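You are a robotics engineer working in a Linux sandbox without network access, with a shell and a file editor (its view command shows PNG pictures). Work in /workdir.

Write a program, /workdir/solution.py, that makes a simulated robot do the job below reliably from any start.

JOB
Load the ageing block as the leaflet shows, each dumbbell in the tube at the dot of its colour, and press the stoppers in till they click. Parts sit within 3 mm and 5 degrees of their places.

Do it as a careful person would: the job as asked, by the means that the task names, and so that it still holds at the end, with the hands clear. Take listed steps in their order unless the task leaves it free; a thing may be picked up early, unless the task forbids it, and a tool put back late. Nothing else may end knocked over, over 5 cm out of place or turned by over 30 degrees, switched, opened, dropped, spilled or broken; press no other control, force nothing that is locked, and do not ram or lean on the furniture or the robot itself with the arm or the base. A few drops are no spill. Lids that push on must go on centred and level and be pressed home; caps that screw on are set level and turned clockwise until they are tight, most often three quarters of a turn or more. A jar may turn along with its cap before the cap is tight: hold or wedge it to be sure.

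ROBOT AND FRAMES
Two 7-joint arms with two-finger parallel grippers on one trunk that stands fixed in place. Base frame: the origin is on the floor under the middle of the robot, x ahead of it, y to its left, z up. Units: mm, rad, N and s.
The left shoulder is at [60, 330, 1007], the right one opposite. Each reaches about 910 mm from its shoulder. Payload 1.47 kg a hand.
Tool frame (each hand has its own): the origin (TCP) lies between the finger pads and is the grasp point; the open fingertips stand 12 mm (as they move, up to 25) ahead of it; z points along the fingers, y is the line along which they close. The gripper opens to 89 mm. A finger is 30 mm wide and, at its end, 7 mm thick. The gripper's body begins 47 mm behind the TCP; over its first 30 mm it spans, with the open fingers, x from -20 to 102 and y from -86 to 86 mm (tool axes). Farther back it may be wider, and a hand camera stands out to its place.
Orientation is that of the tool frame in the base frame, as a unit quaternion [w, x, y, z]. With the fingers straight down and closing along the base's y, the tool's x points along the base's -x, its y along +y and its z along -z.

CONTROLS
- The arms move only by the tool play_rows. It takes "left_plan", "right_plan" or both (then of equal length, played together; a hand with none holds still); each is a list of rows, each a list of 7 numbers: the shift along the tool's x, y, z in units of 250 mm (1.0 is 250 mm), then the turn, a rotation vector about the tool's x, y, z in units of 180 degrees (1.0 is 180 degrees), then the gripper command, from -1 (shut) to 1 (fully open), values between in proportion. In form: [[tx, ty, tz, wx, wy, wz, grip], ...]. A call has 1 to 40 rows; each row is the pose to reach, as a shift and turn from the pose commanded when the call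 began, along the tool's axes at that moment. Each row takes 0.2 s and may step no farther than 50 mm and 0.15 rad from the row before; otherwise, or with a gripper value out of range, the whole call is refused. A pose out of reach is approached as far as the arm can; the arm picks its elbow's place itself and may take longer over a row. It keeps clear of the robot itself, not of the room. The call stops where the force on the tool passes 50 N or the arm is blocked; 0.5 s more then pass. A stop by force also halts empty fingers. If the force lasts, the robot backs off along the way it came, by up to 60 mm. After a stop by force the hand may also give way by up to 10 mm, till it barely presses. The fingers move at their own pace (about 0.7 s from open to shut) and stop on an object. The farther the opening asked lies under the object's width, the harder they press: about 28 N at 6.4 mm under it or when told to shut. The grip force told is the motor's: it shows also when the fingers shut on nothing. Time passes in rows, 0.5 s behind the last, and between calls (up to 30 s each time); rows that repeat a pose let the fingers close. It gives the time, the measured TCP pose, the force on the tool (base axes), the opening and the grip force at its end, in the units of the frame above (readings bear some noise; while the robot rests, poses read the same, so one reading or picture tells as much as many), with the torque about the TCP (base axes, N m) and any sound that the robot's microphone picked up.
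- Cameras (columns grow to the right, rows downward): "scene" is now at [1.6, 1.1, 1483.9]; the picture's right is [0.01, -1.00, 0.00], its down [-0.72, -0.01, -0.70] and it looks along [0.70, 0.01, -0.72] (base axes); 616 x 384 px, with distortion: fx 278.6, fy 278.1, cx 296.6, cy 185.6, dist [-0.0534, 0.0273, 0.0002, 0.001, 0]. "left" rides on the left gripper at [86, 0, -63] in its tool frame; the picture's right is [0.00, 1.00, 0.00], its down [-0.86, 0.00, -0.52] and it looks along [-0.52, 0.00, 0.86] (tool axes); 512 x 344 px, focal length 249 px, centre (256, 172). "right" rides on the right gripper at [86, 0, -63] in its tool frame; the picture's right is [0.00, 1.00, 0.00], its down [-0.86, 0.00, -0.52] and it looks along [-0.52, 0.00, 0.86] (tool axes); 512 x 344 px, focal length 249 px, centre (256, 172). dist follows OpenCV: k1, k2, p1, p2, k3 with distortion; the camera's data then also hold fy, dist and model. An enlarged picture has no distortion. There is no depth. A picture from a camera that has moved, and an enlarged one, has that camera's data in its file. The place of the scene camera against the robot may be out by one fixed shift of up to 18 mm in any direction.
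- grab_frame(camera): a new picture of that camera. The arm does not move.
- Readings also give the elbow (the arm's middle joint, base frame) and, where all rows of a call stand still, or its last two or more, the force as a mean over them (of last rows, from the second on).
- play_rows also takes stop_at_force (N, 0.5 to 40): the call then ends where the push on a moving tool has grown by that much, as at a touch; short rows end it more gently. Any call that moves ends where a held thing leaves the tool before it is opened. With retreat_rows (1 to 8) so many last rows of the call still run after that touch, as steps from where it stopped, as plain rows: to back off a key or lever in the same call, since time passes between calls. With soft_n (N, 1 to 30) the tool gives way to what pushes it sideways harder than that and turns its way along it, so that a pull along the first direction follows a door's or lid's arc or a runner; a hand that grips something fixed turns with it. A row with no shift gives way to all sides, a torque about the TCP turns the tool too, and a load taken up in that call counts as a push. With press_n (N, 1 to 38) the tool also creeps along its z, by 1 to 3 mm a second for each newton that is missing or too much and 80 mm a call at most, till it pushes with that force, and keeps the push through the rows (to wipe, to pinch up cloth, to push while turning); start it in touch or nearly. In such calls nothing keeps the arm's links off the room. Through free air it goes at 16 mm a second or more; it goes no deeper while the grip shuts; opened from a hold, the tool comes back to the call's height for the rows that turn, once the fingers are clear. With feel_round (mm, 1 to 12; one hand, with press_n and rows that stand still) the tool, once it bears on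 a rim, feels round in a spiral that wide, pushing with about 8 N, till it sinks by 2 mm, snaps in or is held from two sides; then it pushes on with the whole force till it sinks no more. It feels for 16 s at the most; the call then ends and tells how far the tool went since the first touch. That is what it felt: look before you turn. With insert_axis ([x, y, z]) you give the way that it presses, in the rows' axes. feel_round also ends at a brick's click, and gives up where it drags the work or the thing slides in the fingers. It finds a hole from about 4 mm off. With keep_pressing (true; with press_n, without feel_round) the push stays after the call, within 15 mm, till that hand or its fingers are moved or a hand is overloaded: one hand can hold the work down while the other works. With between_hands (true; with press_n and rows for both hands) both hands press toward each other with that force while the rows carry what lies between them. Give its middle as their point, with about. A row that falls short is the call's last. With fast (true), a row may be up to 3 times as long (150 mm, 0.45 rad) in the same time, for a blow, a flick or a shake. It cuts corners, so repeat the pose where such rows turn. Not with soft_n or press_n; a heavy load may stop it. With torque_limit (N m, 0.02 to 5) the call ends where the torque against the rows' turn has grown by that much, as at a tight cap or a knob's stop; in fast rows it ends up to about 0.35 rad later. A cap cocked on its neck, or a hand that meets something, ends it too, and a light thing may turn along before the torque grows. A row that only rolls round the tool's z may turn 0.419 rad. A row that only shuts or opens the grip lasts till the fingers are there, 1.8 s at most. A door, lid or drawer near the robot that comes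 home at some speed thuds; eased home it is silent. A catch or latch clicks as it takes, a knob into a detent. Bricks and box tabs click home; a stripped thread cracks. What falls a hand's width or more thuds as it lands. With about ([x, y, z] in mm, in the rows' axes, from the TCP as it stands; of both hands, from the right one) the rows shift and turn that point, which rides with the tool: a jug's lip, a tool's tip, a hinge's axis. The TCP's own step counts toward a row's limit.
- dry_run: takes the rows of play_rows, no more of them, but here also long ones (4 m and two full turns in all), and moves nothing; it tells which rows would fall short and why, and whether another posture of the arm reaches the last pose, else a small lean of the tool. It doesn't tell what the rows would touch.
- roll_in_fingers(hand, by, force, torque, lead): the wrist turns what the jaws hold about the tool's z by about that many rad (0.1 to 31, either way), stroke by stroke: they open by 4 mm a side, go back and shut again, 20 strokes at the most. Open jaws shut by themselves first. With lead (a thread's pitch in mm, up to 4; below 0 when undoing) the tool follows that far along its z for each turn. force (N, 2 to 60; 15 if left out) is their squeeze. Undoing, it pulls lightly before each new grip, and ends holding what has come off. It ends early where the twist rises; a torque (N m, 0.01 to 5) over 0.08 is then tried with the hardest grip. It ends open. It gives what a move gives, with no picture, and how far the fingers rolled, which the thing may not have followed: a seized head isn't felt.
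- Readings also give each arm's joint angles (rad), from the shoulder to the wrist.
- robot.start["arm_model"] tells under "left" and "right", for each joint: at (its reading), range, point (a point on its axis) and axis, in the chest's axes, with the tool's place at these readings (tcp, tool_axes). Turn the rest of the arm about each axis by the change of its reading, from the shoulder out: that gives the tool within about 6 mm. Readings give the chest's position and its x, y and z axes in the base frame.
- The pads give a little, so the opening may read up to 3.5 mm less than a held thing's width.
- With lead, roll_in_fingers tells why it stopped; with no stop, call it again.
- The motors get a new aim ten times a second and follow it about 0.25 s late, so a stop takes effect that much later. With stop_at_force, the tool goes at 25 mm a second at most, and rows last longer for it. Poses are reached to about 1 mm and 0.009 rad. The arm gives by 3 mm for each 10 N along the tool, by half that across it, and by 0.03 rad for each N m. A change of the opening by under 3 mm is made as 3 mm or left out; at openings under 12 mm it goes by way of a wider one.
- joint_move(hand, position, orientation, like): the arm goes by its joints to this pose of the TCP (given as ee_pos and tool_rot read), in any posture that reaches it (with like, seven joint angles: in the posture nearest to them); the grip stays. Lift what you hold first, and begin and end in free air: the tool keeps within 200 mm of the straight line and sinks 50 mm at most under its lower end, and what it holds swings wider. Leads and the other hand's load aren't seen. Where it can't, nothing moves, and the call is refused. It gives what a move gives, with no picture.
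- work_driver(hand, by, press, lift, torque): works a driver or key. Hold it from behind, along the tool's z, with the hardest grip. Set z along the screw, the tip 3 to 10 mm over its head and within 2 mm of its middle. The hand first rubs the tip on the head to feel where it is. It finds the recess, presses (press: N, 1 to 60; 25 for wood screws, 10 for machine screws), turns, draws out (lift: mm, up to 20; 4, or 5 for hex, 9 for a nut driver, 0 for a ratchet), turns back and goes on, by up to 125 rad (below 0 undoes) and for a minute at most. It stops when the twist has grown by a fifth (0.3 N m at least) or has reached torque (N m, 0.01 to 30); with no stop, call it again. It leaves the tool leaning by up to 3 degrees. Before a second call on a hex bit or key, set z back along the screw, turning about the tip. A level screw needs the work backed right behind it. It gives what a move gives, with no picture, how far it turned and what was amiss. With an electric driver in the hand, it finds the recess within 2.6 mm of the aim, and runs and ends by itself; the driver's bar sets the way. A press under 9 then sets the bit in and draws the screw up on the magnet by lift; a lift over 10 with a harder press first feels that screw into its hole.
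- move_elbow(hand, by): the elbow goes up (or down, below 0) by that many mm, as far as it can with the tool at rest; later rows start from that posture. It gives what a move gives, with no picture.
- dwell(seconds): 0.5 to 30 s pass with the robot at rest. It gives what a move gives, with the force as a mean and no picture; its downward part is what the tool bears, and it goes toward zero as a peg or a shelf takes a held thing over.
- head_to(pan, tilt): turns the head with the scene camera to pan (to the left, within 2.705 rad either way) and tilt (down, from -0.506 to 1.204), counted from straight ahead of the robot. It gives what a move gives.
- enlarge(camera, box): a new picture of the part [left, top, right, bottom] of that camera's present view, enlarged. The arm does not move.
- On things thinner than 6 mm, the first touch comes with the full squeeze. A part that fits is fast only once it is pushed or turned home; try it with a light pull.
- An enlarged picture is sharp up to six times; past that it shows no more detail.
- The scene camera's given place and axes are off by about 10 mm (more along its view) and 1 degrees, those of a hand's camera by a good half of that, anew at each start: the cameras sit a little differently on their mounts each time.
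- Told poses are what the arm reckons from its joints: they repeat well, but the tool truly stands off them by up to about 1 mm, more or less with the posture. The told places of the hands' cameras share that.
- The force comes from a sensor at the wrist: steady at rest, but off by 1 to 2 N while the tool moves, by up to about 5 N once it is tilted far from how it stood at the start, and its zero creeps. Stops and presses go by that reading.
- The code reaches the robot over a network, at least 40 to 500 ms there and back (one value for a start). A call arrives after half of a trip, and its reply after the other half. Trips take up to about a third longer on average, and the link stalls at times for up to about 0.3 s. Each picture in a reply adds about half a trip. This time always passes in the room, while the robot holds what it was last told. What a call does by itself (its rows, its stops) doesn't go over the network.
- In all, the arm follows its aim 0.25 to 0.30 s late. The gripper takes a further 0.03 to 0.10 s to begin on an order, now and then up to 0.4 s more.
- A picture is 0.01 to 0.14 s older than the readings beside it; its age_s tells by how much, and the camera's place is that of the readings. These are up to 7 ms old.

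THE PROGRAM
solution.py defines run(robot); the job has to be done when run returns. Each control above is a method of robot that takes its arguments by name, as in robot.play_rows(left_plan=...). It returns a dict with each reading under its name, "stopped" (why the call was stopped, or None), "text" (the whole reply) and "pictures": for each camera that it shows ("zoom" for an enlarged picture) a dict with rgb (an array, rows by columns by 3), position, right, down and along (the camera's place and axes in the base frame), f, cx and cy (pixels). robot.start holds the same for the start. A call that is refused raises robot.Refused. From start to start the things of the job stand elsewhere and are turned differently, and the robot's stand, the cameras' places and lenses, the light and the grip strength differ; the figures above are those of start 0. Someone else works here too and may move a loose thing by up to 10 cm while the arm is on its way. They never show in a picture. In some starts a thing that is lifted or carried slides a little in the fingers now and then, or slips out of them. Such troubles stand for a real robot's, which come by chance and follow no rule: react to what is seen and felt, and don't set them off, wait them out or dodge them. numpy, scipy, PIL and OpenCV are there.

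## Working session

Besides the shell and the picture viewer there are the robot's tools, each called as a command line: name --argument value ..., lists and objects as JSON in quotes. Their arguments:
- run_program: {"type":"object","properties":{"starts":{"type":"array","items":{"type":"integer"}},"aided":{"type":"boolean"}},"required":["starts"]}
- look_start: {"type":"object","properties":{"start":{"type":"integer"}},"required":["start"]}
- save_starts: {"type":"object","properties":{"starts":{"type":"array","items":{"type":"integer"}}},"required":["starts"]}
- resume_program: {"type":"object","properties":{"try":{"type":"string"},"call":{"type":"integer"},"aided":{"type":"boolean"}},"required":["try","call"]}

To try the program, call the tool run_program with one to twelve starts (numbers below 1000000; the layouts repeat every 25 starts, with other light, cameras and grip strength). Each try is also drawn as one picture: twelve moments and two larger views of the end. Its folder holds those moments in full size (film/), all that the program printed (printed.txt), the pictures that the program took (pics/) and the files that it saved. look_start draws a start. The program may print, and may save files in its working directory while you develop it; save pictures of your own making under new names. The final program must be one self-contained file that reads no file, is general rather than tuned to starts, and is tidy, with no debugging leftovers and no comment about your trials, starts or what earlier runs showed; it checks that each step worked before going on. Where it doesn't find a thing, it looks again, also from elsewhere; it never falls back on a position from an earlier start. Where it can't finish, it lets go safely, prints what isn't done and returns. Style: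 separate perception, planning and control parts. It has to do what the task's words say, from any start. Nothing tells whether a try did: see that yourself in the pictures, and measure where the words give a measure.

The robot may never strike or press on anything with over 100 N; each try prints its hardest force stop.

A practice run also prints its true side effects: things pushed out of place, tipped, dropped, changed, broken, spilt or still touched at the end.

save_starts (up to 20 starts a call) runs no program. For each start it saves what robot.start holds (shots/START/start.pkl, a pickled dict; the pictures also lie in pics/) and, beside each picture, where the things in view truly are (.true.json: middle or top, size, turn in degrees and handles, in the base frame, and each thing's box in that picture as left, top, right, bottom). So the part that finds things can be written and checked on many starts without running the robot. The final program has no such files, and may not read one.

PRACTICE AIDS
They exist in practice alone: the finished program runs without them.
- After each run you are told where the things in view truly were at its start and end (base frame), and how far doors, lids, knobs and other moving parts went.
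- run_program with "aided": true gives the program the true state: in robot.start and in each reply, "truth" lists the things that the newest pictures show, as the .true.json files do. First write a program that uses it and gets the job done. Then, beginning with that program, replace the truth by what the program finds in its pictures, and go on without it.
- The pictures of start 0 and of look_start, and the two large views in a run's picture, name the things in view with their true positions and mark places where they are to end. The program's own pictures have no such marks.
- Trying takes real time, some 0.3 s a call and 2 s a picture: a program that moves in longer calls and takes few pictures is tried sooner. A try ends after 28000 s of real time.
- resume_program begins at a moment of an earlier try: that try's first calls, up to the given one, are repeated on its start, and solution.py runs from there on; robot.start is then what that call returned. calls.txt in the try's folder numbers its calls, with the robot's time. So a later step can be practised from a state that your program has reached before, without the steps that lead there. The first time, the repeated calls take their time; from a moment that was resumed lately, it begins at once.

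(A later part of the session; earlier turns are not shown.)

View /workdir/pics/s.png

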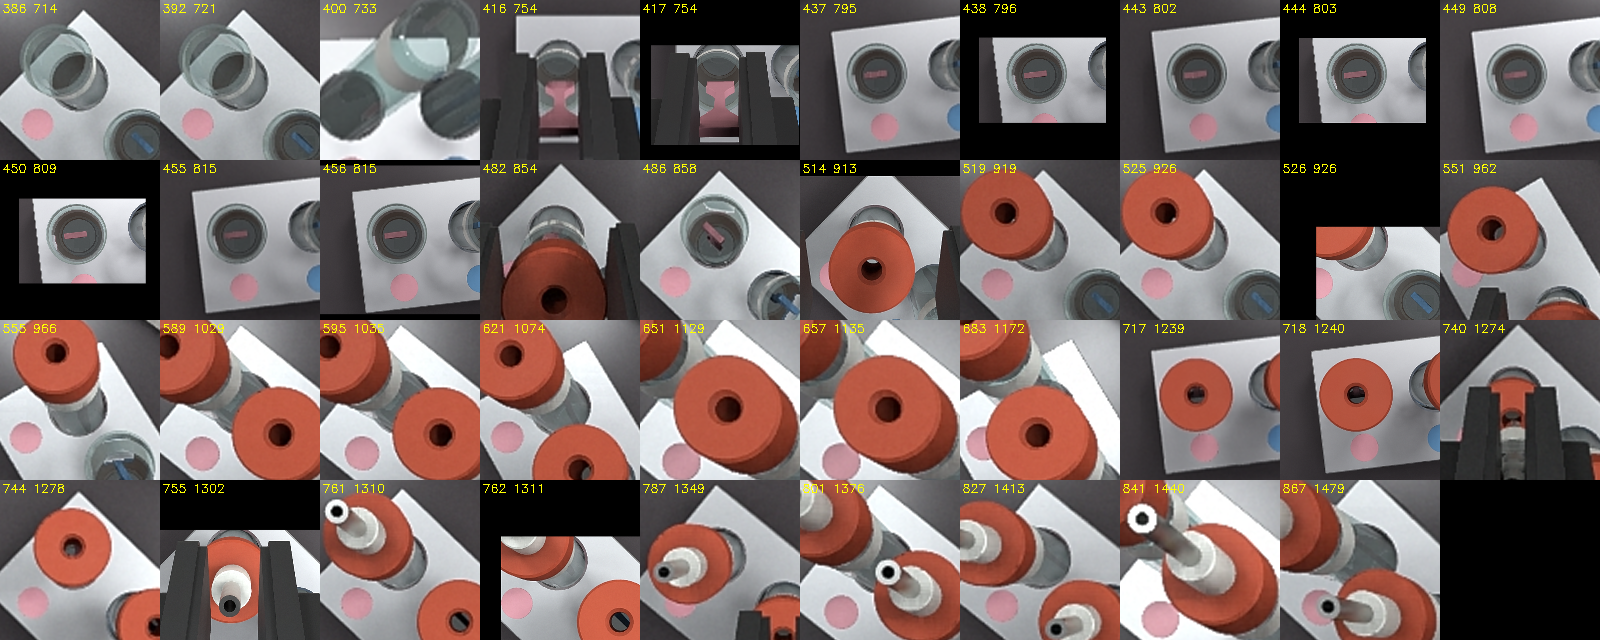

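```bash
cd /workdir && ls && wc -l src/*.py && cat final.sh mk.sh && ls runs | tail -5
```

```text
__pycache__
dev
final.sh
mk.sh
pics
runs
shots
solution.py
src
src_old1
src_old2
src_old3
src_old4
src_old5
start0
tools_sheet.py
  131 src/a_head.py
  289 src/b_see.py
  310 src/c_plan.py
  159 src/d_ctrl.py
  661 src/e_job.py
 1550 total
#!/bin/sh
# the final file: the sources without the development logging
cd /workdir; cat src/a_head.py src/b_see.py src/c_plan.py src/d_ctrl.py src/e_job.py | grep -v -E '^ *(log|self\.dbg)\(' | sed 's/with logged():/with suppress(Setback):/' > solution.py; python3 -m py_compile solution.py
#!/bin/sh
cd /workdir; cat src/a_head.py src/b_see.py src/c_plan.py src/d_ctrl.py src/e_job.py dev/hook.py $1 > solution.py; python3 -m py_compile solution.py
088_start22
088_start23
088_start24
089_start21
089_start22
```

```bash
cd /workdir && cat src/a_head.py src/b_see.py
```

```text
"""Loads the ageing block in the leaflet's order: tubes, dumbbells by colour, stoppers, vent pipes, thermometer.

Perception fits the outlines of the block, the boards and the parts to the pictures of the hand cameras.
Planning picks, for each part, the arm and the way of holding it that reach both its slot and its seat.
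Control carries that out and checks each step by sight, feel or sound. After a setback it looks again, picks up
what has fallen and stands up a dumbbell that leans.
Lengths are in mm, angles in rad and forces in N; places are in the base frame unless said otherwise.
"""

import copy
import itertools
from contextlib import contextmanager, suppress
from dataclasses import dataclass, field, replace

import cv2
import numpy as np
from scipy import ndimage
from scipy.optimize import least_squares, linear_sum_assignment
from scipy.spatial.transform import Rotation

# ------------------------------------------------------------------ geometry

UP = np.array([0.0, 0.0, 1.0])
FLAT = np.array([1.0, 1.0, 0.0])


def turn(vector):
    return Rotation.from_rotvec(vector).as_matrix()


def turn_vector(matrix):
    return Rotation.from_matrix(matrix).as_rotvec()


def level(angle):
    """Horizontal unit vector(s) at an angle from the base's x axis."""
    return np.stack([np.cos(angle), np.sin(angle), np.zeros_like(angle)], axis=-1)


def wrapped(angle, period=2 * np.pi):
    return (angle + period / 2) % period - period / 2


def unit(vector):
    return vector / np.linalg.norm(vector)


def flat_distance(a, b):
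    return np.linalg.norm((np.asarray(a) - b)[..., :2], axis=-1)


@dataclass(frozen=True)
class Pose:
    """A position, and a rotation whose columns are the x, y and z axes."""
    position: np.ndarray
    axes: np.ndarray

    def shifted(self, shift):
        return Pose(self.position + shift, self.axes)

    def point(self, offset):
        return self.position + self.axes @ offset

    def at_height(self, height):
        return self.shifted((height - self.position[2]) * UP)

    @property
    def heading(self):
        """The way that a hand faces whose fingers close along a level line."""
        return np.arctan2(self.axes[0, 1], -self.axes[1, 1])

    def turned(self, vector, about):
        return Pose(about + turn(vector) @ (self.position - about), turn(vector) @ self.axes)

    def towards(self, other, share):
        swing = turn_vector(self.axes.T @ other.axes)
        return Pose(self.position + share * (other.position - self.position), self.axes @ turn(share * swing))


def row(xs, y):
    return np.array([[x, y, 0.0] for x in xs])


def in_base(place, points):
    """Points given in a thing's own axes, for that thing at a place (x, y, z, yaw)."""
    return points @ turn(place[3] * UP).T + place[:3]


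# ------------------------------------------------------- the kit and the hand

@dataclass(frozen=True, eq=False)
class Kind:
    """One kind of part. Heights count from the bench; slots and seats lie in the axes of board and block.

    `mouth` is the height of the opening that takes the part; `falls` are the heights over its seat at which
    it may be let go, where the fingers can't follow it all the way.
    """
    name: str
    width: float
    length: float
    grip_depths: tuple
    board: str
    slots: np.ndarray
    stock_top: float
    holder_top: float
    seats: np.ndarray
    seated_top: float
    mouth: float
    falls: tuple = (0,)


BLOCK_TOP = 50.0
BOARD_SIZE, BOARD_TOP = np.array([220.0, 160.0]), 8.0
HOLES = row((-98, -48, 2, 52), 8)
DOTS = row((-98, -48, 2, 52), -26)
COLUMNS = (-81, -27, 27, 81)

TUBE = Kind("tube", 30, 100, (30, 22, 16), "rack", row(COLUMNS, 44), 108, 31, HOLES, 108, BLOCK_TOP)
DUMBBELL = Kind("dumbbell", 12.3, 75, (8,), "rack", row(COLUMNS, -35), 83, 25, HOLES, 86.5, 108, (31.5,))
STOPPER = Kind("stopper", 34, 26, (11, 9), "tray", row(COLUMNS, -32), 34, 8, HOLES, 122.5, 108)
VENT = Kind("vent pipe", 7, 65, (17,), "tray", row((-90, -46, -2, 42), 44), 76, 41, HOLES, 159.5, 122.5)
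THERMOMETER = Kind("thermometer", 36, 73, (10, 8), "tray", row((86,), 44), 82, 41, row((103.3,), 8), 82, BLOCK_TOP,
                   (0, 16, 33))
KINDS = (TUBE, DUMBBELL, STOPPER, VENT, THERMOMETER)
DUMBBELL_THICKNESS = 3.0
AXIS_WHEN_LYING = {DUMBBELL: 1.5, VENT: 7.5}

SIDES = ("left", "right")
FULL_OPENING = 88.8
MOUNT = Pose(np.array([86.0, 0.0, -63.5]), np.array([[0, -0.8563, -0.5165], [1, 0, 0], [0, -0.5165, 0.8563]]))
FOCAL, FRAME = 249.0, np.array([512.0, 344.0])


# ---------------------------------------------------------------- perception

FAINT_EDGE, FAINT_HUE = 0.012, 0.12
LEANING_TOP = 9.2
ALL_ROUND = np.radians(np.arange(0, 360, 2.5))
TAB_LINE = row(np.linspace(-4, 4, 9), 0)


def level_grid(centre, half, step):
    ticks = np.arange(-half, half + 1) * step
    return centre + np.stack(np.broadcast_arrays(ticks[:, None], ticks[None], 0.0), -1)


class View:
    """A picture, with the told place of its camera put right by a shift and a turn in the camera's axes."""

    def __init__(self, picture, correction=np.zeros(6)):
        self.rgb = np.asarray(picture["rgb"], np.float32)
        self.tones = np.log(self.rgb + 20)
        self.focal, self.centre = picture["f"], np.array([picture["cx"], picture["cy"]]) - 0.5
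        axes = Rotation.from_matrix(np.column_stack([picture["right"], picture["down"], picture["along"]]))
        self.told = Pose(np.array(picture["position"], float), axes.as_matrix())
        self.correct(correction)

    def correct(self, correction):
        self.position = self.told.position + self.told.axes @ correction[:3]
        self.axes = self.told.axes @ turn(correction[3:])

    def by_colour(self):
        """The same view with differences of mere brightness toned down."""
        view = copy.copy(self)
        view.tones = self.tones - 0.7 * self.tones.mean(-1, keepdims=True)
        return view

    def project(self, points):
        seen = (points - self.position) @ self.axes
        return seen[..., :2] / np.maximum(seen[..., 2:], 1) * self.focal + self.centre

    def shows(self, pixels, margin=2):
        return ((pixels > margin) & (pixels < np.array(self.rgb.shape[1::-1]) - 1 - margin)).all(-1)

    def sample(self, image, pixels):
        return cv2.remap(image, pixels.astype(np.float32), None, cv2.INTER_LINEAR, borderMode=cv2.BORDER_REPLICATE)

    def colour(self, points):
        return np.median(self.sample(self.rgb, self.project(points)[None])[0], axis=0)

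    def hue(self, points):
        tones = self.sample(self.tones, self.project(points)[None])[0]
        return np.median(tones - tones.mean(1, keepdims=True), axis=0)

    def edge_map(self, centre, half, step):
        """Edge directions (as doubled angles) on a level square round the centre, fading where edges are weak."""
        pixels = self.project(level_grid(centre, half, step))
        coarseness = step * self.focal / max(self.position[2] - centre[2], 50)
        plan = self.sample(cv2.GaussianBlur(self.tones, (0, 0), max(0.6 * coarseness, 0.6)), pixels)
        slope = cv2.Scharr(plan, -1, 0, 1, scale=1 / 32) + 1j * cv2.Scharr(plan, -1, 1, 0, scale=1 / 32)
        power = (abs(slope) ** 2).mean(-1)
        around = cv2.GaussianBlur(power, (0, 0), 1.5)
        doubled = (slope ** 2).mean(-1) / (0.5 * (power + around) + FAINT_EDGE ** 2) * self.shows(pixels)
        return np.dstack([doubled.real, doubled.imag]).astype(np.float32)

    def edges(self, shape, reach):
        """For each point of a shape the nearest clear edge across it: its pixel, its normal and if there is one."""
        pixels = self.project(shape.points)
        tangent = self.project(shape.points + 0.5 * np.cross(UP, shape.normals)) - pixels
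        tangent /= np.linalg.norm(tangent, axis=1, keepdims=True) + 1e-9
        normal = tangent @ [[0, -1], [1, 0]]
        normal *= np.sign((normal * (self.project(shape.points + 0.5 * shape.normals) - pixels)).sum(1))[:, None]
        ticks = np.arange(-int(reach) - 4, int(reach) + 4.1, 0.5)
        lines = pixels[:, None] + normal[:, None] * ticks[:, None]
        profile = np.mean([self.sample(self.rgb, lines + tangent[:, None] * k) for k in (-1.5, 0, 1.5)], 0)
        slope = ndimage.gaussian_filter1d(profile, 2, axis=1, order=1, mode="nearest") * 2
        rise = np.where(shape.bright[:, None], -slope.mean(2), np.sqrt((slope ** 2).mean(2)))
        peaks = (rise >= np.roll(rise, 1, 1)) & (rise > np.roll(rise, -1, 1)) & (abs(ticks) <= reach) & (rise > 1)
        best = np.argmax(peaks * rise * np.exp(-(ticks / reach) ** 2), 1).clip(1, len(ticks) - 2)
        before, at, after = (rise[np.arange(len(best)), best + k] for k in (-1, 0, 1))
        offset = ticks[best] + 0.25 * (before - after) / np.minimum(before - 2 * at + after, -1e-6)
        return pixels + normal * offset[:, None], normal, peaks.any(1) & self.shows(pixels, reach + 2)


@dataclass(frozen=True)
class Shape:
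    """Level outlines as points with outward normals; `bright` marks those that are brighter inside."""
    points: np.ndarray
    normals: np.ndarray
    bright: np.ndarray

    def __add__(self, other):
        return Shape(*map(np.concatenate, zip(vars(self).values(), vars(other).values())))

    def at(self, place, growth=0.0):
        """The shape at a place (x, y, z, yaw), its outlines moved outward by the growth."""
        points = self.points + self.normals * np.reshape(growth, (-1, 1))
        return Shape(in_base(place, points), self.normals @ turn(place[3] * UP).T, self.bright)


def rings(radius, centres=np.zeros(3), count=36, bright=False):
    normals = level(np.arange(count) * 2 * np.pi / count)
    points = (np.reshape(centres, (-1, 1, 3)) + radius * normals).reshape(-1, 3)
    return Shape(points, np.resize(normals, points.shape), np.full(len(points), bright))


def boxes(length, width, centres=np.zeros(3), spacing=5.0, bright=False):
    points, normals = [], []
    for side, (out, along) in enumerate([(length, width), (width, length)] * 2):
        normal, count = level(side * np.pi / 2), max(int(along / spacing), 1)
        ticks = (np.arange(count) - (count - 1) / 2) * along / (count + 1)
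        points += list(normal * out / 2 + np.cross(UP, normal) * ticks[:, None])
        normals += [normal] * count
    points = (np.reshape(centres, (-1, 1, 3)) + points).reshape(-1, 3)
    return Shape(points, np.resize(normals, points.shape), np.full(len(points), bright))


def silhouette(lengths, half_widths, height):
    """The outline of a part that lies along x, from its half widths at rising x."""
    side = np.column_stack([lengths, half_widths, np.full(len(lengths), height)])
    corners = np.vstack([side * [1, -1, 1], side[::-1]])
    edges = np.roll(corners, -1, 0) - corners
    points = (corners[:, None] + edges[:, None] * np.linspace(0.15, 0.85, 6)[:, None]).reshape(-1, 3)
    return Shape(points, np.repeat([unit(np.cross(edge, UP)) for edge in edges], 6, 0), np.full(len(points), False))


BLOCK_FACE = boxes(250, 80, BLOCK_TOP * UP, bright=True) + rings(9, DOTS + BLOCK_TOP * UP, 24)
BOARD = boxes(*BOARD_SIZE, BOARD_TOP * UP) + boxes(90.5, 13, [-60, -72, BOARD_TOP])
FIXTURES = {"block": BLOCK_FACE + rings(16.3, HOLES + BLOCK_TOP * UP, 16),
            "rack": BOARD + boxes(210, 44, [0, 44, 30.5]) + boxes(21.5, 14, DUMBBELL.slots + 24.5 * UP, 3),
            "tray": BOARD + boxes(210, 28, [0, 44, 41]) + rings(17, STOPPER.slots + 34 * UP, 12)}
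DUMBBELL_FOOT = Shape(np.array([[1.2, y, 0] for y in range(-4, 6)] + [[1.2, 6.2, z] for z in range(2, 10)]),
                      np.repeat(np.eye(3)[:2], [10, 8], axis=0), np.full(18, False))
TOPS = {TUBE: rings(15, count=48) + rings(13, count=48) + rings(15.2, [-8 * UP, -16 * UP], 48),
        DUMBBELL: boxes(12.4, 3.1, spacing=0.6),
        STOPPER: rings(17, -UP, 48) + rings(5.65) + rings(4, -1.65 * UP),
        VENT: rings(3.5, count=24) + rings(1.8, count=24) + rings(7.5, -22 * UP, 24),
        THERMOMETER: rings(16.5, count=60, bright=True)}
SILHOUETTES = {DUMBBELL: silhouette((-37.5, -25, -18.7, -12.5, 12.5, 18.7, 25, 37.5),
                                    (6.2, 6.2, 3.5, 2, 2, 3.5, 6.2, 6.2), DUMBBELL_THICKNESS / 2),
               VENT: silhouette((-32.5, -4.5, -4.5, 10.5, 10.5, 32.5), (3.5, 3.5, 7.5, 7.5, 3.5, 3.5), 0.0)}


def search(view, shape, centre, span, step, yaws=(0.0,), taken=()):
    """The place within a span of the centre, and off the taken ones, where the shape meets most edges; its score."""
    size = int(np.linalg.norm(shape.points[:, :2], axis=1).max() / step) + 2
    moves = int(span / step) + 1
    layers = {height: view.edge_map(centre + height * UP, size + moves, step) for height in set(shape.points[:, 2])}
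    grid = level_grid(centre, moves, step)
    barred = np.any([flat_distance(grid, centre) > span] + [flat_distance(grid, other) < 15 for other in taken], 0)
    best = (-np.inf, None)
    for yaw in yaws:
        turned, score = shape.at(np.array([0, 0, 0, yaw])), -2.0 * barred
        cells = np.round(turned.points[:, :2] / step).astype(int) + size
        doubled = level(2 * np.arctan2(turned.normals[:, 1], turned.normals[:, 0]))[:, :2]
        for height, edge_map in layers.items():
            pattern, own = np.zeros((2 * size + 1, 2 * size + 1, 2), np.float32), shape.points[:, 2] == height
            np.add.at(pattern, tuple(cells[own].T), doubled[own])
            score = score + cv2.matchTemplate(edge_map, pattern, cv2.TM_CCORR) / len(cells)
        if score.max() > best[0]:
            best = score.max(), np.r_[grid.reshape(-1, 3)[score.argmax()], yaw]
    return best[1], best[0]


def edge_misses(view, shape, edges):
    pixels, normals, found = edges
    return ((view.project(shape.points) - pixels) * normals).sum(1)[found]


def refine(view, shape, place, free=(0, 1, 3)):
    """Fits the free ones of x, y, z and yaw to the edges near the shape; the place and the share that fits."""
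    freedom = np.eye(4)[list(free)] * [1, 1, 1, 0.01]
    change = np.zeros(len(free) + 1)
    for reach in (5, 3, 2):
        edges = view.edges(shape.at(place + change[1:] @ freedom, change[0]), reach)

        def misses(trial):
            return np.r_[edge_misses(view, shape.at(place + trial[1:] @ freedom, trial[0]), edges),
                         trial[0] * 2, trial[1:] * 0.02]

        fit = least_squares(misses, change, loss="cauchy", f_scale=reach / 4)
        change = fit.x
    return place + change[1:] @ freedom, (abs(fit.fun[:-len(change)]) < 1).sum() / len(shape.points)


def calibrate(views, places):
    """From several views of the block: the correction of the camera's mount, the block's place and the misfit."""
    edges = [view.edges(BLOCK_FACE.at(place), 2.5) for view, place in zip(views, places)]
    start = np.r_[np.zeros(6), places[0], 0, 0, np.zeros(6 * len(views))]
    spread = np.r_[6, 6, 10, [0.012] * 3, 50, 50, 30, 1, 1, 1, np.tile([0.25] * 3 + [0.0007] * 3, len(views))]

    def misses(state):
        face, parts = BLOCK_FACE.at(state[6:10], np.where(BLOCK_FACE.bright, *state[10:12])), []
        for view, found, wobble in zip(views, edges, state[12:].reshape(-1, 6)):
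            view.correct(state[:6] + wobble)
            parts.append(edge_misses(view, face, found))
        return np.concatenate(parts + [(state - start) / spread * 0.6])

    fit = least_squares(misses, start, loss="soft_l1", x_scale=spread)
    fit = least_squares(misses, fit.x, loss="cauchy", f_scale=0.7, x_scale=spread)
    return fit.x[:6], fit.x[6:10], np.median(abs(fit.fun[:-len(start)]))


def match_colours(first, second):
    """For each colour of the first set the index of its like in the second."""
    hues = []
    for colours in (first, second):
        tones = np.log(np.array(colours) + 10)
        tones -= tones.mean(1, keepdims=True)
        tones -= tones.mean(0)
        hues.append(tones / np.linalg.norm(tones, axis=1, keepdims=True))
    return linear_sum_assignment(hues[0] @ hues[1].T, maximize=True)[1].tolist()


def see_fixture(view, name, spot):
    """The place of the block, the rack or the tray anywhere near a spot, or None."""
    rough, score = search(view, FIXTURES[name], spot, 170, 3, ALL_ROUND)
    place, share = refine(view, FIXTURES[name], rough)
    rivals = [search(view, shape, place[:3], 6, 3, [place[3]])[1] for other, shape in FIXTURES.items() if other != name]
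    log('  see', name, place, '%.2f %.2f' % (score, share), np.array(rivals))
    return place if score > max(0.5, *rivals) and share > 0.55 else None


def follow_fixture(view, name, known):
    """Where a fixture is seen, at its known place or near it; None if the hand hides too much of it."""
    rough, score = search(view, FIXTURES[name], known[:3], 6, 2, known[3] + np.radians([-2, 0, 2]))
    other, rival = search(view, FIXTURES[name], known[:3], 120, 2, known[3] + np.radians(np.arange(-30, 31, 2)))
    place, share = refine(view, FIXTURES[name], other if rival > score + 0.07 else rough)
    log('  track', name, place - known, '%.2f/%.2f %.2f' % (score, rival, share))
    return place if max(score, rival) > 0.42 and share > 0.3 else None


def see_part(view, kind, top, span, yaw=0.0, taken=()):
    """The top of an upright part near where it is expected, or None. A dumbbell's must stand out by its colour."""
    view = view.by_colour() if kind is DUMBBELL else view
    rough, score = search(view, TOPS[kind], top, span, 0.4 if span < 30 else 0.8, [yaw], taken)
    place, share = refine(view, TOPS[kind], rough, free=(0, 1))
    log('  locate', kind.name, place[:3] - top, '%.2f %.2f' % (score, share))
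    if kind is DUMBBELL and np.ptp(view.hue(in_base(place, TAB_LINE)) - view.hue(rings(12, top).points)) < FAINT_HUE:
        return None
    return place[:3] if score > (0.42 if kind is TUBE else 0.62) and share > 0.3 else None


def see_lying(view, kind, spot, span):
    """The place of a part that lies near a spot, with the yaw from its lower end to its top, or None."""
    rough, score = search(view, SILHOUETTES[kind], spot, span, 0.6 if span < 30 else 1.4, ALL_ROUND)
    place, share = refine(view, SILHOUETTES[kind], rough)
    log('  lying', kind.name, place, '%.2f %.2f' % (score, share))
    return place if score > (0.92 if kind is DUMBBELL else 0.6) and share > 0.3 else None


def see_dumbbell(view, middle):
    """Looking down a tube: how far the dumbbell's top and its foot are off the middle, or None.

    An upright one shows just its top. A leaning one shows a face as well, which ends dark on the tube's floor.
    """
    grid = level_grid(np.zeros(3), 46, 0.25)
    inside = flat_distance(grid, 0) < 11.3
    tones = cv2.GaussianBlur(view.sample(view.tones, view.project(middle + grid)), (0, 0), 2)
    hues = (tones - tones.mean(-1, keepdims=True))[inside]
    hues -= np.median(hues, 0)
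    strength = np.linalg.norm(hues, axis=1)
    own = hues[strength > np.percentile(strength, 93)].mean(0)
    patch = grid[inside][hues @ own > 0.55 * own @ own]
    offset, leans = patch.mean(0), len(patch) * 0.25 ** 2 > 1.65 * DUMBBELL.width * DUMBBELL_THICKNESS
    rough = offset * (LEANING_TOP / np.linalg.norm(offset) if leans else 1)
    place, score = search(view, TOPS[DUMBBELL], middle + rough, 1.5, 0.3, ALL_ROUND[:72])
    log('  dumbbell', own, offset, len(patch) / 16, '%.2f' % score, place[:3] - middle)
    if score + 2 * np.linalg.norm(own) < 1:
        return None
    if not leans:
        return offset, offset
    top, lean = place[:3] - middle, level(place[3] + np.pi / 2)
    lean *= np.sign(lean @ offset)
    floor = view.sample(view.tones, view.project(middle - DUMBBELL.length * UP + grid)).mean(-1)
    shade = cv2.GaussianBlur(floor, (0, 0), 1)[inside]
    heel = np.percentile(grid[inside][shade < (np.median(shade) + shade.min()) / 2] @ lean, 2)
    return top, top - lean * max(top @ lean - heel - DUMBBELL_THICKNESS / 2, 4)


def see_foot(view, foot, heading):
    """The lower end of a dumbbell that hangs by its edges, or None. A finger may hide the edge nearer the camera."""
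    yaw = heading + ((view.position - foot) @ level(heading) < 0) * np.pi
    ahead, aside, _ = (view.position - foot) @ turn(yaw * UP)
    mirror = [1, -np.copysign(1, aside), 1]
    shape = replace(DUMBBELL_FOOT, points=DUMBBELL_FOOT.points * mirror, normals=DUMBBELL_FOOT.normals * mirror)
    rough, score = search(view, shape, foot, 5.5, 0.25, [yaw])
    place, share = refine(view, shape, rough, free=(0, 1))
    log('  foot', place[:3] - foot, '%.0f %.2f %.2f' % (ahead, score, share))
    return place[:3] if ahead > 25 and score > 0.8 and share > 0.7 else None
```

```bash
cd /workdir && cat src/c_plan.py src/d_ctrl.py
```

```text
# ------------------------------------------------------------------ planning

SHOULDERS = {"left": np.array([60.0, 330.0, 1007.0]), "right": np.array([60.0, -330.0, 1007.0])}
ARM_SPAN, WRIST_LENGTH, WRIST_OFFSET = 648.8, 247.0, 76.0
PAD_HALF_WIDTH = 15.0
TILTS = np.radians([12, 22, 25, 28, 31, 34, 37, 40, 48, 55, 62, 68, 74, 80, 86])
HEADINGS = np.radians(np.arange(-130, 131, 5.0))
PLUMB_VIEW = np.radians(31)
SPARE_TO_TAKE, SPARE_TO_LEAVE = 11.0, 4.0
LEVEL_FINGERS, RETRIEVAL_OPENING = np.pi / 2, 17.5
UNFIT = 100.0
TAKE, LEAVE = 0, 1


def tool_axes(heading, tilt):
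    """Fingers lean from straight down towards the heading and close along a level line."""
    along = np.sin(tilt) * level(heading) - np.cos(tilt) * UP
    top = np.cos(tilt) * level(heading) + np.sin(tilt) * UP
    return np.column_stack([top, np.cross(along, top), along])


def finger_length(opening):
    """How far the fingertips stand ahead of the TCP."""
    return 55 * np.sqrt(1 - (opening / 110 - 0.149) ** 2) - 30


def grip_offset(width, depth, tilt):
    """The TCP against an upright part's top, (ahead, up), with the pads' low corner `depth` under that top."""
    tip = finger_length(width)
    corner_ahead = tip * np.sin(tilt) - PAD_HALF_WIDTH * np.cos(tilt)
    corner_below = tip * np.cos(tilt) + PAD_HALF_WIDTH * np.sin(tilt)
    return -max(corner_ahead, -5.0), corner_below - depth


def hand_outline(opening, tilt):
    """Rows (ahead, up, inner, outer) from the TCP that trace the hand, grown by the room it needs."""
    gap, tip = opening / 2, finger_length(opening)
    boxes = [(-15, 15, tip - 9, tip, gap, gap + 7), (-15, 15, tip - 40, tip - 9, gap, gap + 14),
             (-17, 17, tip - 52, tip - 40, gap - 4, gap + 26), (-17, 17, tip - 64, tip - 52, gap - 8, gap + 40),
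             (-17, 17, tip - 90, tip - 64, 0, gap + 53), (-23, 106, -77, -44, 0, 57), (-44, 106, -115, -74, 0, 60),
             (-52, 52, -200, -115, 0, 60), (-75, 75, -300, -200, 0, 75)]
    rows = []
    for x0, x1, z0, z1, inner, outer in boxes:
        share = np.linspace(0, 1, 13)
        x = np.r_[np.full(13, x0), x0 + share * (x1 - x0), np.full(13, x1)]
        z = np.r_[z0 + share * (z1 - z0), np.full(13, z1), z0 + share * (z1 - z0)]
        rows.append(np.column_stack([x * np.cos(tilt) + z * np.sin(tilt), x * np.sin(tilt) - z * np.cos(tilt),
                                     np.full(39, inner), np.full(39, outer)]))
    return np.vstack(rows)


def reach_margin(side, positions, headings, tilt):
    """How much farther the arm could stretch with the TCP at these places."""
    along = np.sin(tilt) * level(headings) - np.cos(tilt) * UP
    wrist = positions - WRIST_LENGTH * along - SHOULDERS[side]
    axial = (wrist * along).sum(-1)
    radial = np.sqrt(np.maximum((wrist ** 2).sum(-1) - axial ** 2, 0))
    return ARM_SPAN - np.hypot(radial - WRIST_OFFSET, axial)


@dataclass
class Obstacles:
    """Upright columns (x, y, top, radius) on the bench, and the leaflet that leans back behind the block."""
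    columns: np.ndarray
    bench: float
    leaflet: np.ndarray
    bench_room: float = 14.0

    def clearance(self, positions, headings, tilt, opening):
        ahead, up, inner, outer = hand_outline(opening, tilt).T
        forward, sideways = level(headings), level(headings + np.pi / 2)
        height = positions[:, 2:] + up
        room = height.min(1) - self.bench - self.bench_room
        for column in self.columns:
            offset = column[:3] - positions
            along = (offset * forward).sum(1)[:, None] - ahead
            across = abs((offset * sideways).sum(1))[:, None]
            beside = np.hypot(along, np.maximum(np.maximum(inner - across, across - outer), 0)) - column[3]
            room = np.minimum(room, np.maximum(beside, height - column[2]).min(1))
        x = positions[:, :1] + forward[:, :1] * ahead + abs(sideways[:, :1]) * outer
        y = positions[:, 1:2] + forward[:, 1:2] * ahead
        before = self.leaflet[0] + 0.6 * (height - self.bench) - x
        return np.minimum(room, np.maximum(before, abs(y - self.leaflet[1]) - outer - 270).min(1))


@dataclass
class Layout:
    """Where block, rack and tray stand, which parts are still in stock, which of those lie and which are loaded."""
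    places: dict = field(default_factory=dict)
    stock: dict = field(default_factory=lambda: {(kind, slot): point + kind.stock_top * UP
                                                 for kind in KINDS for slot, point in enumerate(kind.slots)})
    lying: dict = field(default_factory=dict)
    loaded: set = field(default_factory=set)

    @property
    def bench(self):
        return self.places["block"][2]

    def floor_at(self, point):
        """The height of the board or the bench under a point."""
        offsets = [(point - place[:3]) @ turn(place[3] * UP) for name, place in self.places.items() if name != "block"]
        return self.bench + BOARD_TOP * any((abs(offset[:2]) < BOARD_SIZE / 2).all() for offset in offsets)

    def stock_top(self, kind, slot):
        return in_base(self.places[kind.board], self.stock[kind, slot])

    def note_stock(self, kind, slot, top):
        place = self.places[kind.board]
        self.stock[kind, slot] = (top - place[:3]) @ turn(place[3] * UP)

    def seat_top(self, kind, seat):
        return in_base(self.places["block"], kind.seats[seat] + kind.seated_top * UP)

    def obstacles(self, without=()):
        tops = [(self.stock_top(*part), part[0].width) for part in self.stock if part[0].board in self.places]
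        tops += [(self.seat_top(*part), part[0].width) for part in self.loaded]
        columns = [[*top, width / 2] for top, width in tops if all(flat_distance(top, spot) > 5 for spot in without)]
        for name, place in self.places.items():
            y, top, radius = {"block": (0, BLOCK_TOP, 42), "rack": (44, 31, 24), "tray": (44, 41, 20)}[name]
            columns += [[*point, radius] for point in in_base(place, row(range(-90, 91, 30), y) + top * UP)]
        return Obstacles(np.array(columns), self.bench, self.leaflet_foot())

    def leaflet_foot(self):
        """The nearest that the leaflet can stand: just behind whatever lies before it."""
        outlines = np.vstack([in_base(place, FIXTURES[name].points) for name, place in self.places.items()])
        middle = self.places["block"][1]
        return np.array([outlines[abs(outlines[:, 1] - middle) < 200, 0].max() + 8, middle])


@dataclass(frozen=True)
class Grasp:
    """A way to hold a part: `headings` are the hand's to TAKE and to LEAVE it, `height` is its top's on the way.

    `inset` is how far level fingers reach past the part's axis.
    """
    side: str
    width: float
    depth: float
    tilt: float
    fall: float
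    height: float = 0.0
    headings: tuple = ()
    cost: float = 0.0
    inset: float = 0.0

    @property
    def style(self):
        return self.side, self.width, round(self.tilt / 0.15), abs(self.headings[TAKE]) < np.pi / 2

    def positions(self, tops, headings):
        ahead, up = grip_offset(self.width, self.depth, self.tilt)
        return tops + (ahead + self.inset) * level(headings) + up * UP

    def pose(self, top, stage):
        return Pose(self.positions(top, self.headings[stage]), tool_axes(self.headings[stage], self.tilt))

    def raised(self, top, stage):
        return self.pose(np.r_[top[:2], self.height], stage)

    def over_lying(self, kind, middle, heading):
        """The pose of level fingers on a part, tipped over with it to where it lies with its top to the heading."""
        top = middle + kind.length / 2 * level(heading)
        upright = Pose(self.positions(top, heading), tool_axes(heading, self.tilt))
        return upright.turned(self.tilt * level(heading + np.pi / 2), top)


def heading_costs(grasp, top, spare, headings, heights, obstacles):
    """Costs of holding a part at a place, by carrying height and heading: UNFIT and more where the hand can't."""
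    positions = grasp.positions(top, headings)
    low = reach_margin(grasp.side, positions, headings, grasp.tilt)
    high = reach_margin(grasp.side, positions + (heights - top[2])[:, None, None] * UP, headings, grasp.tilt)
    reach = np.minimum(low, high + 5)
    room = np.full(len(headings), -9.0)
    room[low > 0] = obstacles.clearance(positions[low > 0], headings[low > 0], grasp.tilt, grasp.width + spare)
    outward = top - SHOULDERS[grasp.side]
    askew = abs(wrapped(headings - np.arctan2(outward[1], outward[0])))
    cost = np.maximum(45 - reach, 0) ** 2 / 100 + np.maximum(5 - room, 0) ** 2 + askew ** 2
    return cost + UNFIT * ((reach < 5) | (room < 1) | (askew > np.radians(115)))


def way_is_clear(grasp, kind, source, goal, obstacles):
    """Whether the hand and the part, even if it has slid down in the fingers, pass over everything."""
    tops = np.linspace(np.r_[source[:2], grasp.height], np.r_[goal[:2], grasp.height], 40)
    headings = np.linspace(*grasp.headings, 40)
    in_the_way = obstacles.columns[obstacles.columns[:, 2] > grasp.height - kind.length - grasp.depth - 8]
    return (all(flat_distance(tops, column[:3]).min() > column[3] + kind.width / 2 + 8 for column in in_the_way)
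            and obstacles.clearance(grasp.positions(tops, headings), headings, grasp.tilt, grasp.width).min() > 5)


def plan_grasps(layout, kind, slot, goal):
    """Ways to take a part from its slot so that its top ends at the goal, best first."""
    source = layout.stock_top(kind, slot)
    obstacles = layout.obstacles(without=(source, goal))
    lowest = layout.bench + kind.mouth
    floors = np.linspace(max(obstacles.columns[:, 2].max(), lowest), lowest, 3)
    holds = [(kind.width, HEADINGS, HEADINGS, 0)]
    if kind is DUMBBELL:
        yaws = np.array([[layout.places[name][3]] for name in (kind.board, "block")]) + [0, np.pi]
        holds = [(kind.width, *wrapped(yaws + np.pi / 2), 0), (DUMBBELL_THICKNESS, *wrapped(yaws), 5)]
    grasps = []
    for side, tilt, fall, (rank, depth), (width, first, second, handicap) in itertools.product(
            SIDES, TILTS, kind.falls, enumerate(kind.grip_depths), holds):
        grasp, heights = Grasp(side, width, depth, tilt, fall), floors + 12 + depth + kind.length
        costs = (heading_costs(grasp, source, SPARE_TO_TAKE, first, heights, obstacles)[:, :, None]
                 + heading_costs(grasp, goal + fall * UP, SPARE_TO_LEAVE, second, heights, obstacles)[:, None]
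                 + 0.3 * (first[:, None] - second) ** 2)
        handicap += 2 * rank + fall / 4 + 8 * (tilt - PLUMB_VIEW) ** 2
        for height, table in zip(heights, costs):
            if table.min() < UNFIT:
                i, j = np.unravel_index(table.argmin(), table.shape)
                cost = table.min() + handicap + (heights[0] - height) / 20
                grasps.append(replace(grasp, height=height, headings=(first[i], second[j]), cost=cost))
    ranked = sorted(set(grasps), key=lambda grasp: grasp.cost)
    return list(itertools.islice((grasp for grasp in ranked if way_is_clear(grasp, kind, source, goal, obstacles)), 30))


def plan_descent(side, pose):
    """The way down to a pose with plumb fingers: from nearer the shoulder, where the arm has height to spare."""
    inward = unit((SHOULDERS[side] - pose.position) * FLAT)
    back = np.clip(65 - reach_margin(side, pose.position, 0.0, 0.0), 0, 60) * inward
    return [pose.shifted(back + 170 * UP), pose.shifted(0.2 * back + 40 * UP), pose]


def plan_retrievals(layout, kind, slot, goal):
    """Ways to take a lying part by its top end from straight above, so that it hangs upright from level fingers."""
    place, obstacles = layout.lying[kind, slot], layout.obstacles(without=(layout.stock_top(kind, slot), goal))
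    height = layout.bench + VENT.seated_top + 12 + kind.grip_depths[0] + kind.length
    firsts, seconds = place[3:], HEADINGS
    if kind is DUMBBELL:
        firsts, seconds = place[3] + [0, np.pi], wrapped(layout.places["block"][3] + [np.pi / 2, -np.pi / 2])
    grasps = []
    for side, first in itertools.product(SIDES, wrapped(firsts)):
        grasp = Grasp(side, kind.width, kind.grip_depths[0], LEVEL_FINGERS, kind.falls[0], height,
                      inset=AXIS_WHEN_LYING[kind] - 0.3)
        way = np.array([pose.position for pose in plan_descent(side, grasp.over_lying(kind, place[:3], first))])
        way = np.vstack([np.linspace(*way[:2], 8), way[2]])
        reach = reach_margin(side, way, 0.0, 0.0).min()
        room = replace(obstacles, bench_room=-9).clearance(way, np.full(9, first), 0.0, RETRIEVAL_OPENING).min()
        costs = heading_costs(grasp, goal + grasp.fall * UP, SPARE_TO_LEAVE, seconds, np.array([height]), obstacles)[0]
        log('  retrieval', side, '%.0f reach %.0f room %.0f cost %.0f' % (np.degrees(first), reach, room, costs.min()))
        if reach > 0 and room > -4 and costs.min() < UNFIT:
            fingertips = boxes(2 * PAD_HALF_WIDTH, RETRIEVAL_OPENING + 16).at(np.r_[way[-1], first]).points
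            on_ledge = any(layout.floor_at(point) > place[2] for point in fingertips)
            cost = UNFIT + costs.min() + first ** 2 / 2 - min(reach, 45) / 10 - min(room, 5) + 20 * on_ledge
            grasps.append(replace(grasp, headings=(first, seconds[costs.argmin()]), cost=cost))
    return grasps


def plan_order(layout):
    """The leaflet's order; the thermometer comes earlier only where the loaded tubes would shut the hand out."""
    others = KINDS[:-1]
    for count in range(len(others), -1, -1):
        loaded = set(itertools.product(others[:count], range(len(HOLES))))
        stock = {part: top for part, top in layout.stock.items() if part not in loaded}
        if plan_grasps(replace(layout, loaded=loaded, stock=stock), THERMOMETER, 0, layout.seat_top(THERMOMETER, 0)):
            return others[:count] + (THERMOMETER,) + others[count:]
    return KINDS


def plan_seats(layout, kind):
    """The seats that are ready for a kind of part, the farthest first, so that the hand passes over few parts."""
    shoulder = SHOULDERS["left" if kind.board == "rack" else "right"]
    ready = [seat for seat in range(len(kind.seats))
             if kind in (TUBE, THERMOMETER) or (KINDS[KINDS.index(kind) - 1], seat) in layout.loaded]
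    return sorted(ready, key=lambda seat: -flat_distance(layout.seat_top(kind, seat), shoulder))


def plan_view(side, target, distance, obstacles, swing=0.0, plumb=False):
    """A pose that aims the hand's camera at the target from above, or holds it plumb over the target; its cost."""
    outward = target - SHOULDERS[side]
    wished = np.arctan2(outward[1], outward[0]) + swing
    best = (None, np.inf)
    for tilt in TILTS[TILTS < np.radians(60 if plumb else 75)]:
        axes = np.array([tool_axes(heading, tilt) for heading in HEADINGS])
        positions = target - axes @ MOUNT.position + distance * (UP if plumb else -axes @ MOUNT.axes[:, 2])
        cost = (wrapped(HEADINGS - wished) ** 2 + 3 * (tilt - PLUMB_VIEW) ** 2
                + np.maximum(35 - reach_margin(side, positions, HEADINGS, tilt), 0) / 10
                + np.maximum(15 - obstacles.clearance(positions, HEADINGS, tilt, FULL_OPENING), 0))
        if cost.min() < best[1]:
            best = Pose(positions[cost.argmin()], axes[cost.argmin()]), cost.min()
    return best


def plan_calibration(side, target, obstacles):
    """Views of the target that differ in heading, roll, tilt and place."""
    first, left, right = (plan_view(side, target, 240, obstacles, swing)[0] for swing in (0, -0.8, 0.8))
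    forward, sideways = level(first.heading), first.axes[:, 1]
    return [first, first.shifted(60 * sideways), first.turned(0.4 * forward, target), left,
            first.turned(0.2 * sideways, target), right, first.turned(-0.4 * forward, target),
            first.shifted(-60 * sideways), first.shifted(40 * UP - 50 * forward)]


def plan_counter_shift(loads, drifts, load):
    """The shift that cancels the hand's drift at a load, from its drifts at the loads so far."""
    return -load * np.dot(loads, drifts) / (np.dot(loads, loads) + 4)


def swing_between(first, second):
    """A pose halfway between two that turns through the robot's front, never round its back."""
    middle = (first.heading + second.heading) / 2
    ends = [pose.turned((middle - pose.heading) * UP, pose.position) for pose in (first, second)]
    return ends[0].towards(ends[1], 0.5)


def backed_off(pose, height):
    """The pose drawn back along the fingers, or straight up if they are level, till it is at least that high."""
    way = pose.axes[:, 2] / pose.axes[2, 2] if pose.axes[2, 2] < -0.05 else UP
    return pose.shifted(way * max(height - pose.position[2], 0))


# ------------------------------------------------------------------- control

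OUTWARD = {"left": 1, "right": -1}
PARKED = {side: Pose(np.array([430.0, 380 * sign, 1170]), tool_axes(0.0, PLUMB_VIEW)) for side, sign in OUTWARD.items()}
READY = {side: Pose(np.array([620.0, 450 * sign, 1090]), tool_axes(0.2 * sign, 0.7)) for side, sign in OUTWARD.items()}
EASY_POSTURE = [-0.2, 0.0, 0.0, 2.2, 0.0, 0.4, 0.0]
CLEAR_HEIGHT = 1060.0
WORK_SPOT = np.array([640.0, 0.0, 830.0])
MOST_ROWS = 40
ATTEMPTS = 4
TOLERANCE = 3.0
PRESS_OPENING = 14.0
SIDE_GIVE = 0.5


class Setback(Exception):
    """A step didn't work out; it may be tried again."""


class Arm:
    """One arm with its gripper and camera: moves in base coordinates and keeps the latest readings."""

    def __init__(self, robot, side):
        self.robot, self.side = robot, side
        self.note(robot.start)
        self.grip = self.opening
        self.correction = np.zeros(6)
        self.rests_at = None

    def note(self, reply):
        w, x, y, z = reply[f"{self.side}_tool_rot"]
        self.pose = Pose(np.array(reply[f"{self.side}_ee_pos"], float), Rotation.from_quat([x, y, z, w]).as_matrix())
        self.force = np.array(reply.get(f"{self.side}_mean force", reply[f"{self.side}_contact_force"]), float)
        self.opening = reply[f"{self.side}_opening"]
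        self.text = reply.get("text", "")
        self.stopped = reply.get("stopped")

    def rows(self, path):
        command = float(np.clip(2 * self.grip / FULL_OPENING - 1, -1, 1))
        return {f"{self.side}_plan": [[*(self.pose.axes.T @ (pose.position - self.pose.position) / 250).tolist(),
                                       *(turn_vector(self.pose.axes.T @ pose.axes) / np.pi).tolist(), command]
                                      for pose in path]}

    def play(self, path, **options):
        self.rests_at = None
        self.note(self.robot.play_rows(**self.rows(path), **options))
        return not self.stopped and "out of reach" not in self.text

    def can_follow(self, *poses):
        count = MOST_ROWS // len(poses)
        path = [first.towards(second, (k + 1) / count)
                for first, second in zip((self.pose, *poses), poses) for k in range(count)]
        return "fall short" not in self.robot.dry_run(**self.rows(path))["text"]

    def move(self, goal, step=35.0, **options):
        """Goes to a pose on a straight line; False if the arm was stopped or fell short."""
        while True:
            angle = np.linalg.norm(turn_vector(self.pose.axes.T @ goal.axes))
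            count = int(max(np.linalg.norm(goal.position - self.pose.position) / step, angle / 0.13)) + 1
            path = [self.pose.towards(goal, (k + 1) / count) for k in range(min(count, MOST_ROWS))]
            arrived = self.play(path, **options)
            if count <= MOST_ROWS or not arrived:
                return arrived

    def go(self, *poses, **options):
        for pose in poses:
            if not self.move(pose, **options):
                raise Setback(self.stopped or "the arm fell short")

    def settle(self, pose):
        """Goes to a pose and takes up what the arm then stands off it."""
        for _ in range(4):
            if (np.linalg.norm(pose.position - self.pose.position) < 0.35
                    and np.linalg.norm(turn_vector(self.pose.axes.T @ pose.axes)) < 0.004):
                break
            self.go(pose)

    def feel_down(self, goal, force, step=0.8):
        """Sinks slowly until it is at the goal or meets something; tells how far above the goal it ends."""
        self.move(goal, step=step, stop_at_force=force)
        return self.pose.position[2] - goal.position[2]

    def sink(self, goal):
        """Feels its way down, going on from wherever it gave way to as long as that gains ground."""
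        short = self.feel_down(goal, 3)
        for _ in range(5):
            if short < 2:
                break
            before, short = short, self.feel_down(self.pose.at_height(goal.position[2]), 5)
            log('   sink %.1f > %.1f' % (before, short), self.pose.position - goal.position)
            if before - short < 1.5:
                break
        return short

    def creep(self, *shifts):
        """Makes small shifts slowly and evenly, then rests so that the force is a mean."""
        path = [self.pose]
        for shift in shifts:
            count, begin = min(int(np.linalg.norm(shift) / 0.8) + 1, 30), path[-1]
            path += [begin.shifted(shift * (k + 1) / count) for k in range(count)]
        self.play(path[1:] + path[-1:] * 3)

        self.grip = opening
        self.play([self.pose])

    def rest_force(self):
        self.play([self.pose] * 3)
        return self.force

    def swing_to(self, pose, **options):
        """Travels over the bench."""
        if abs(pose.heading - self.pose.heading) > np.pi / 2:
            self.go(swing_between(self.pose, pose), **options)
        self.go(pose, **options)

    def travel(self, pose):
        """Goes to a pose over the top of everything; False if it didn't get there."""
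        if self.pose.position[2] < CLEAR_HEIGHT - 2:
            self.move(backed_off(self.pose, CLEAR_HEIGHT))
        self.grip = FULL_OPENING
        with suppress(Setback):
            self.swing_to(backed_off(pose, CLEAR_HEIGHT))
            return pose.position[2] >= CLEAR_HEIGHT or self.move(pose)
        return False

    def unwind(self, pose):
        """Goes to a pose in free air by the joints, into the posture from which the bench is easiest to reach."""
        x, y, z, w = Rotation.from_matrix(pose.axes).as_quat().tolist()
        with suppress(self.robot.Refused):
            self.note(self.robot.joint_move(hand=self.side, position=pose.position.tolist(), orientation=[w, x, y, z],
                                            like=EASY_POSTURE))

    def park(self):
        """Draws back out of the other arm's way."""
        pose = PARKED[self.side]
        if self.rests_at is not pose and not self.travel(pose):
            self.unwind(pose)
        self.rests_at = pose

    def get_ready(self):
        pose = READY[self.side]
        if self.rests_at is not pose:
            self.travel(pose)
            self.unwind(pose)
        self.rests_at = pose

    def look(self):
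        return View(self.robot.grab_frame(camera=self.side)["pictures"][self.side], self.correction)

    def look_closely(self, point, size):
        """An enlarged picture of about that many mm round a point."""
        seen = (point - self.pose.position - self.pose.axes @ MOUNT.position) @ self.pose.axes @ MOUNT.axes
        half = np.clip(size / 2 / seen[2] * FOCAL, 29, FRAME[1] / 2 - 1) * FRAME / FRAME[1]
        middle = np.clip(seen[:2] / seen[2] * FOCAL + FRAME / 2, half, FRAME - half)
        reply = self.robot.enlarge(camera=self.side, box=np.r_[middle - half, middle + half].tolist())
        return View(reply["pictures"]["zoom"], self.correction)
```

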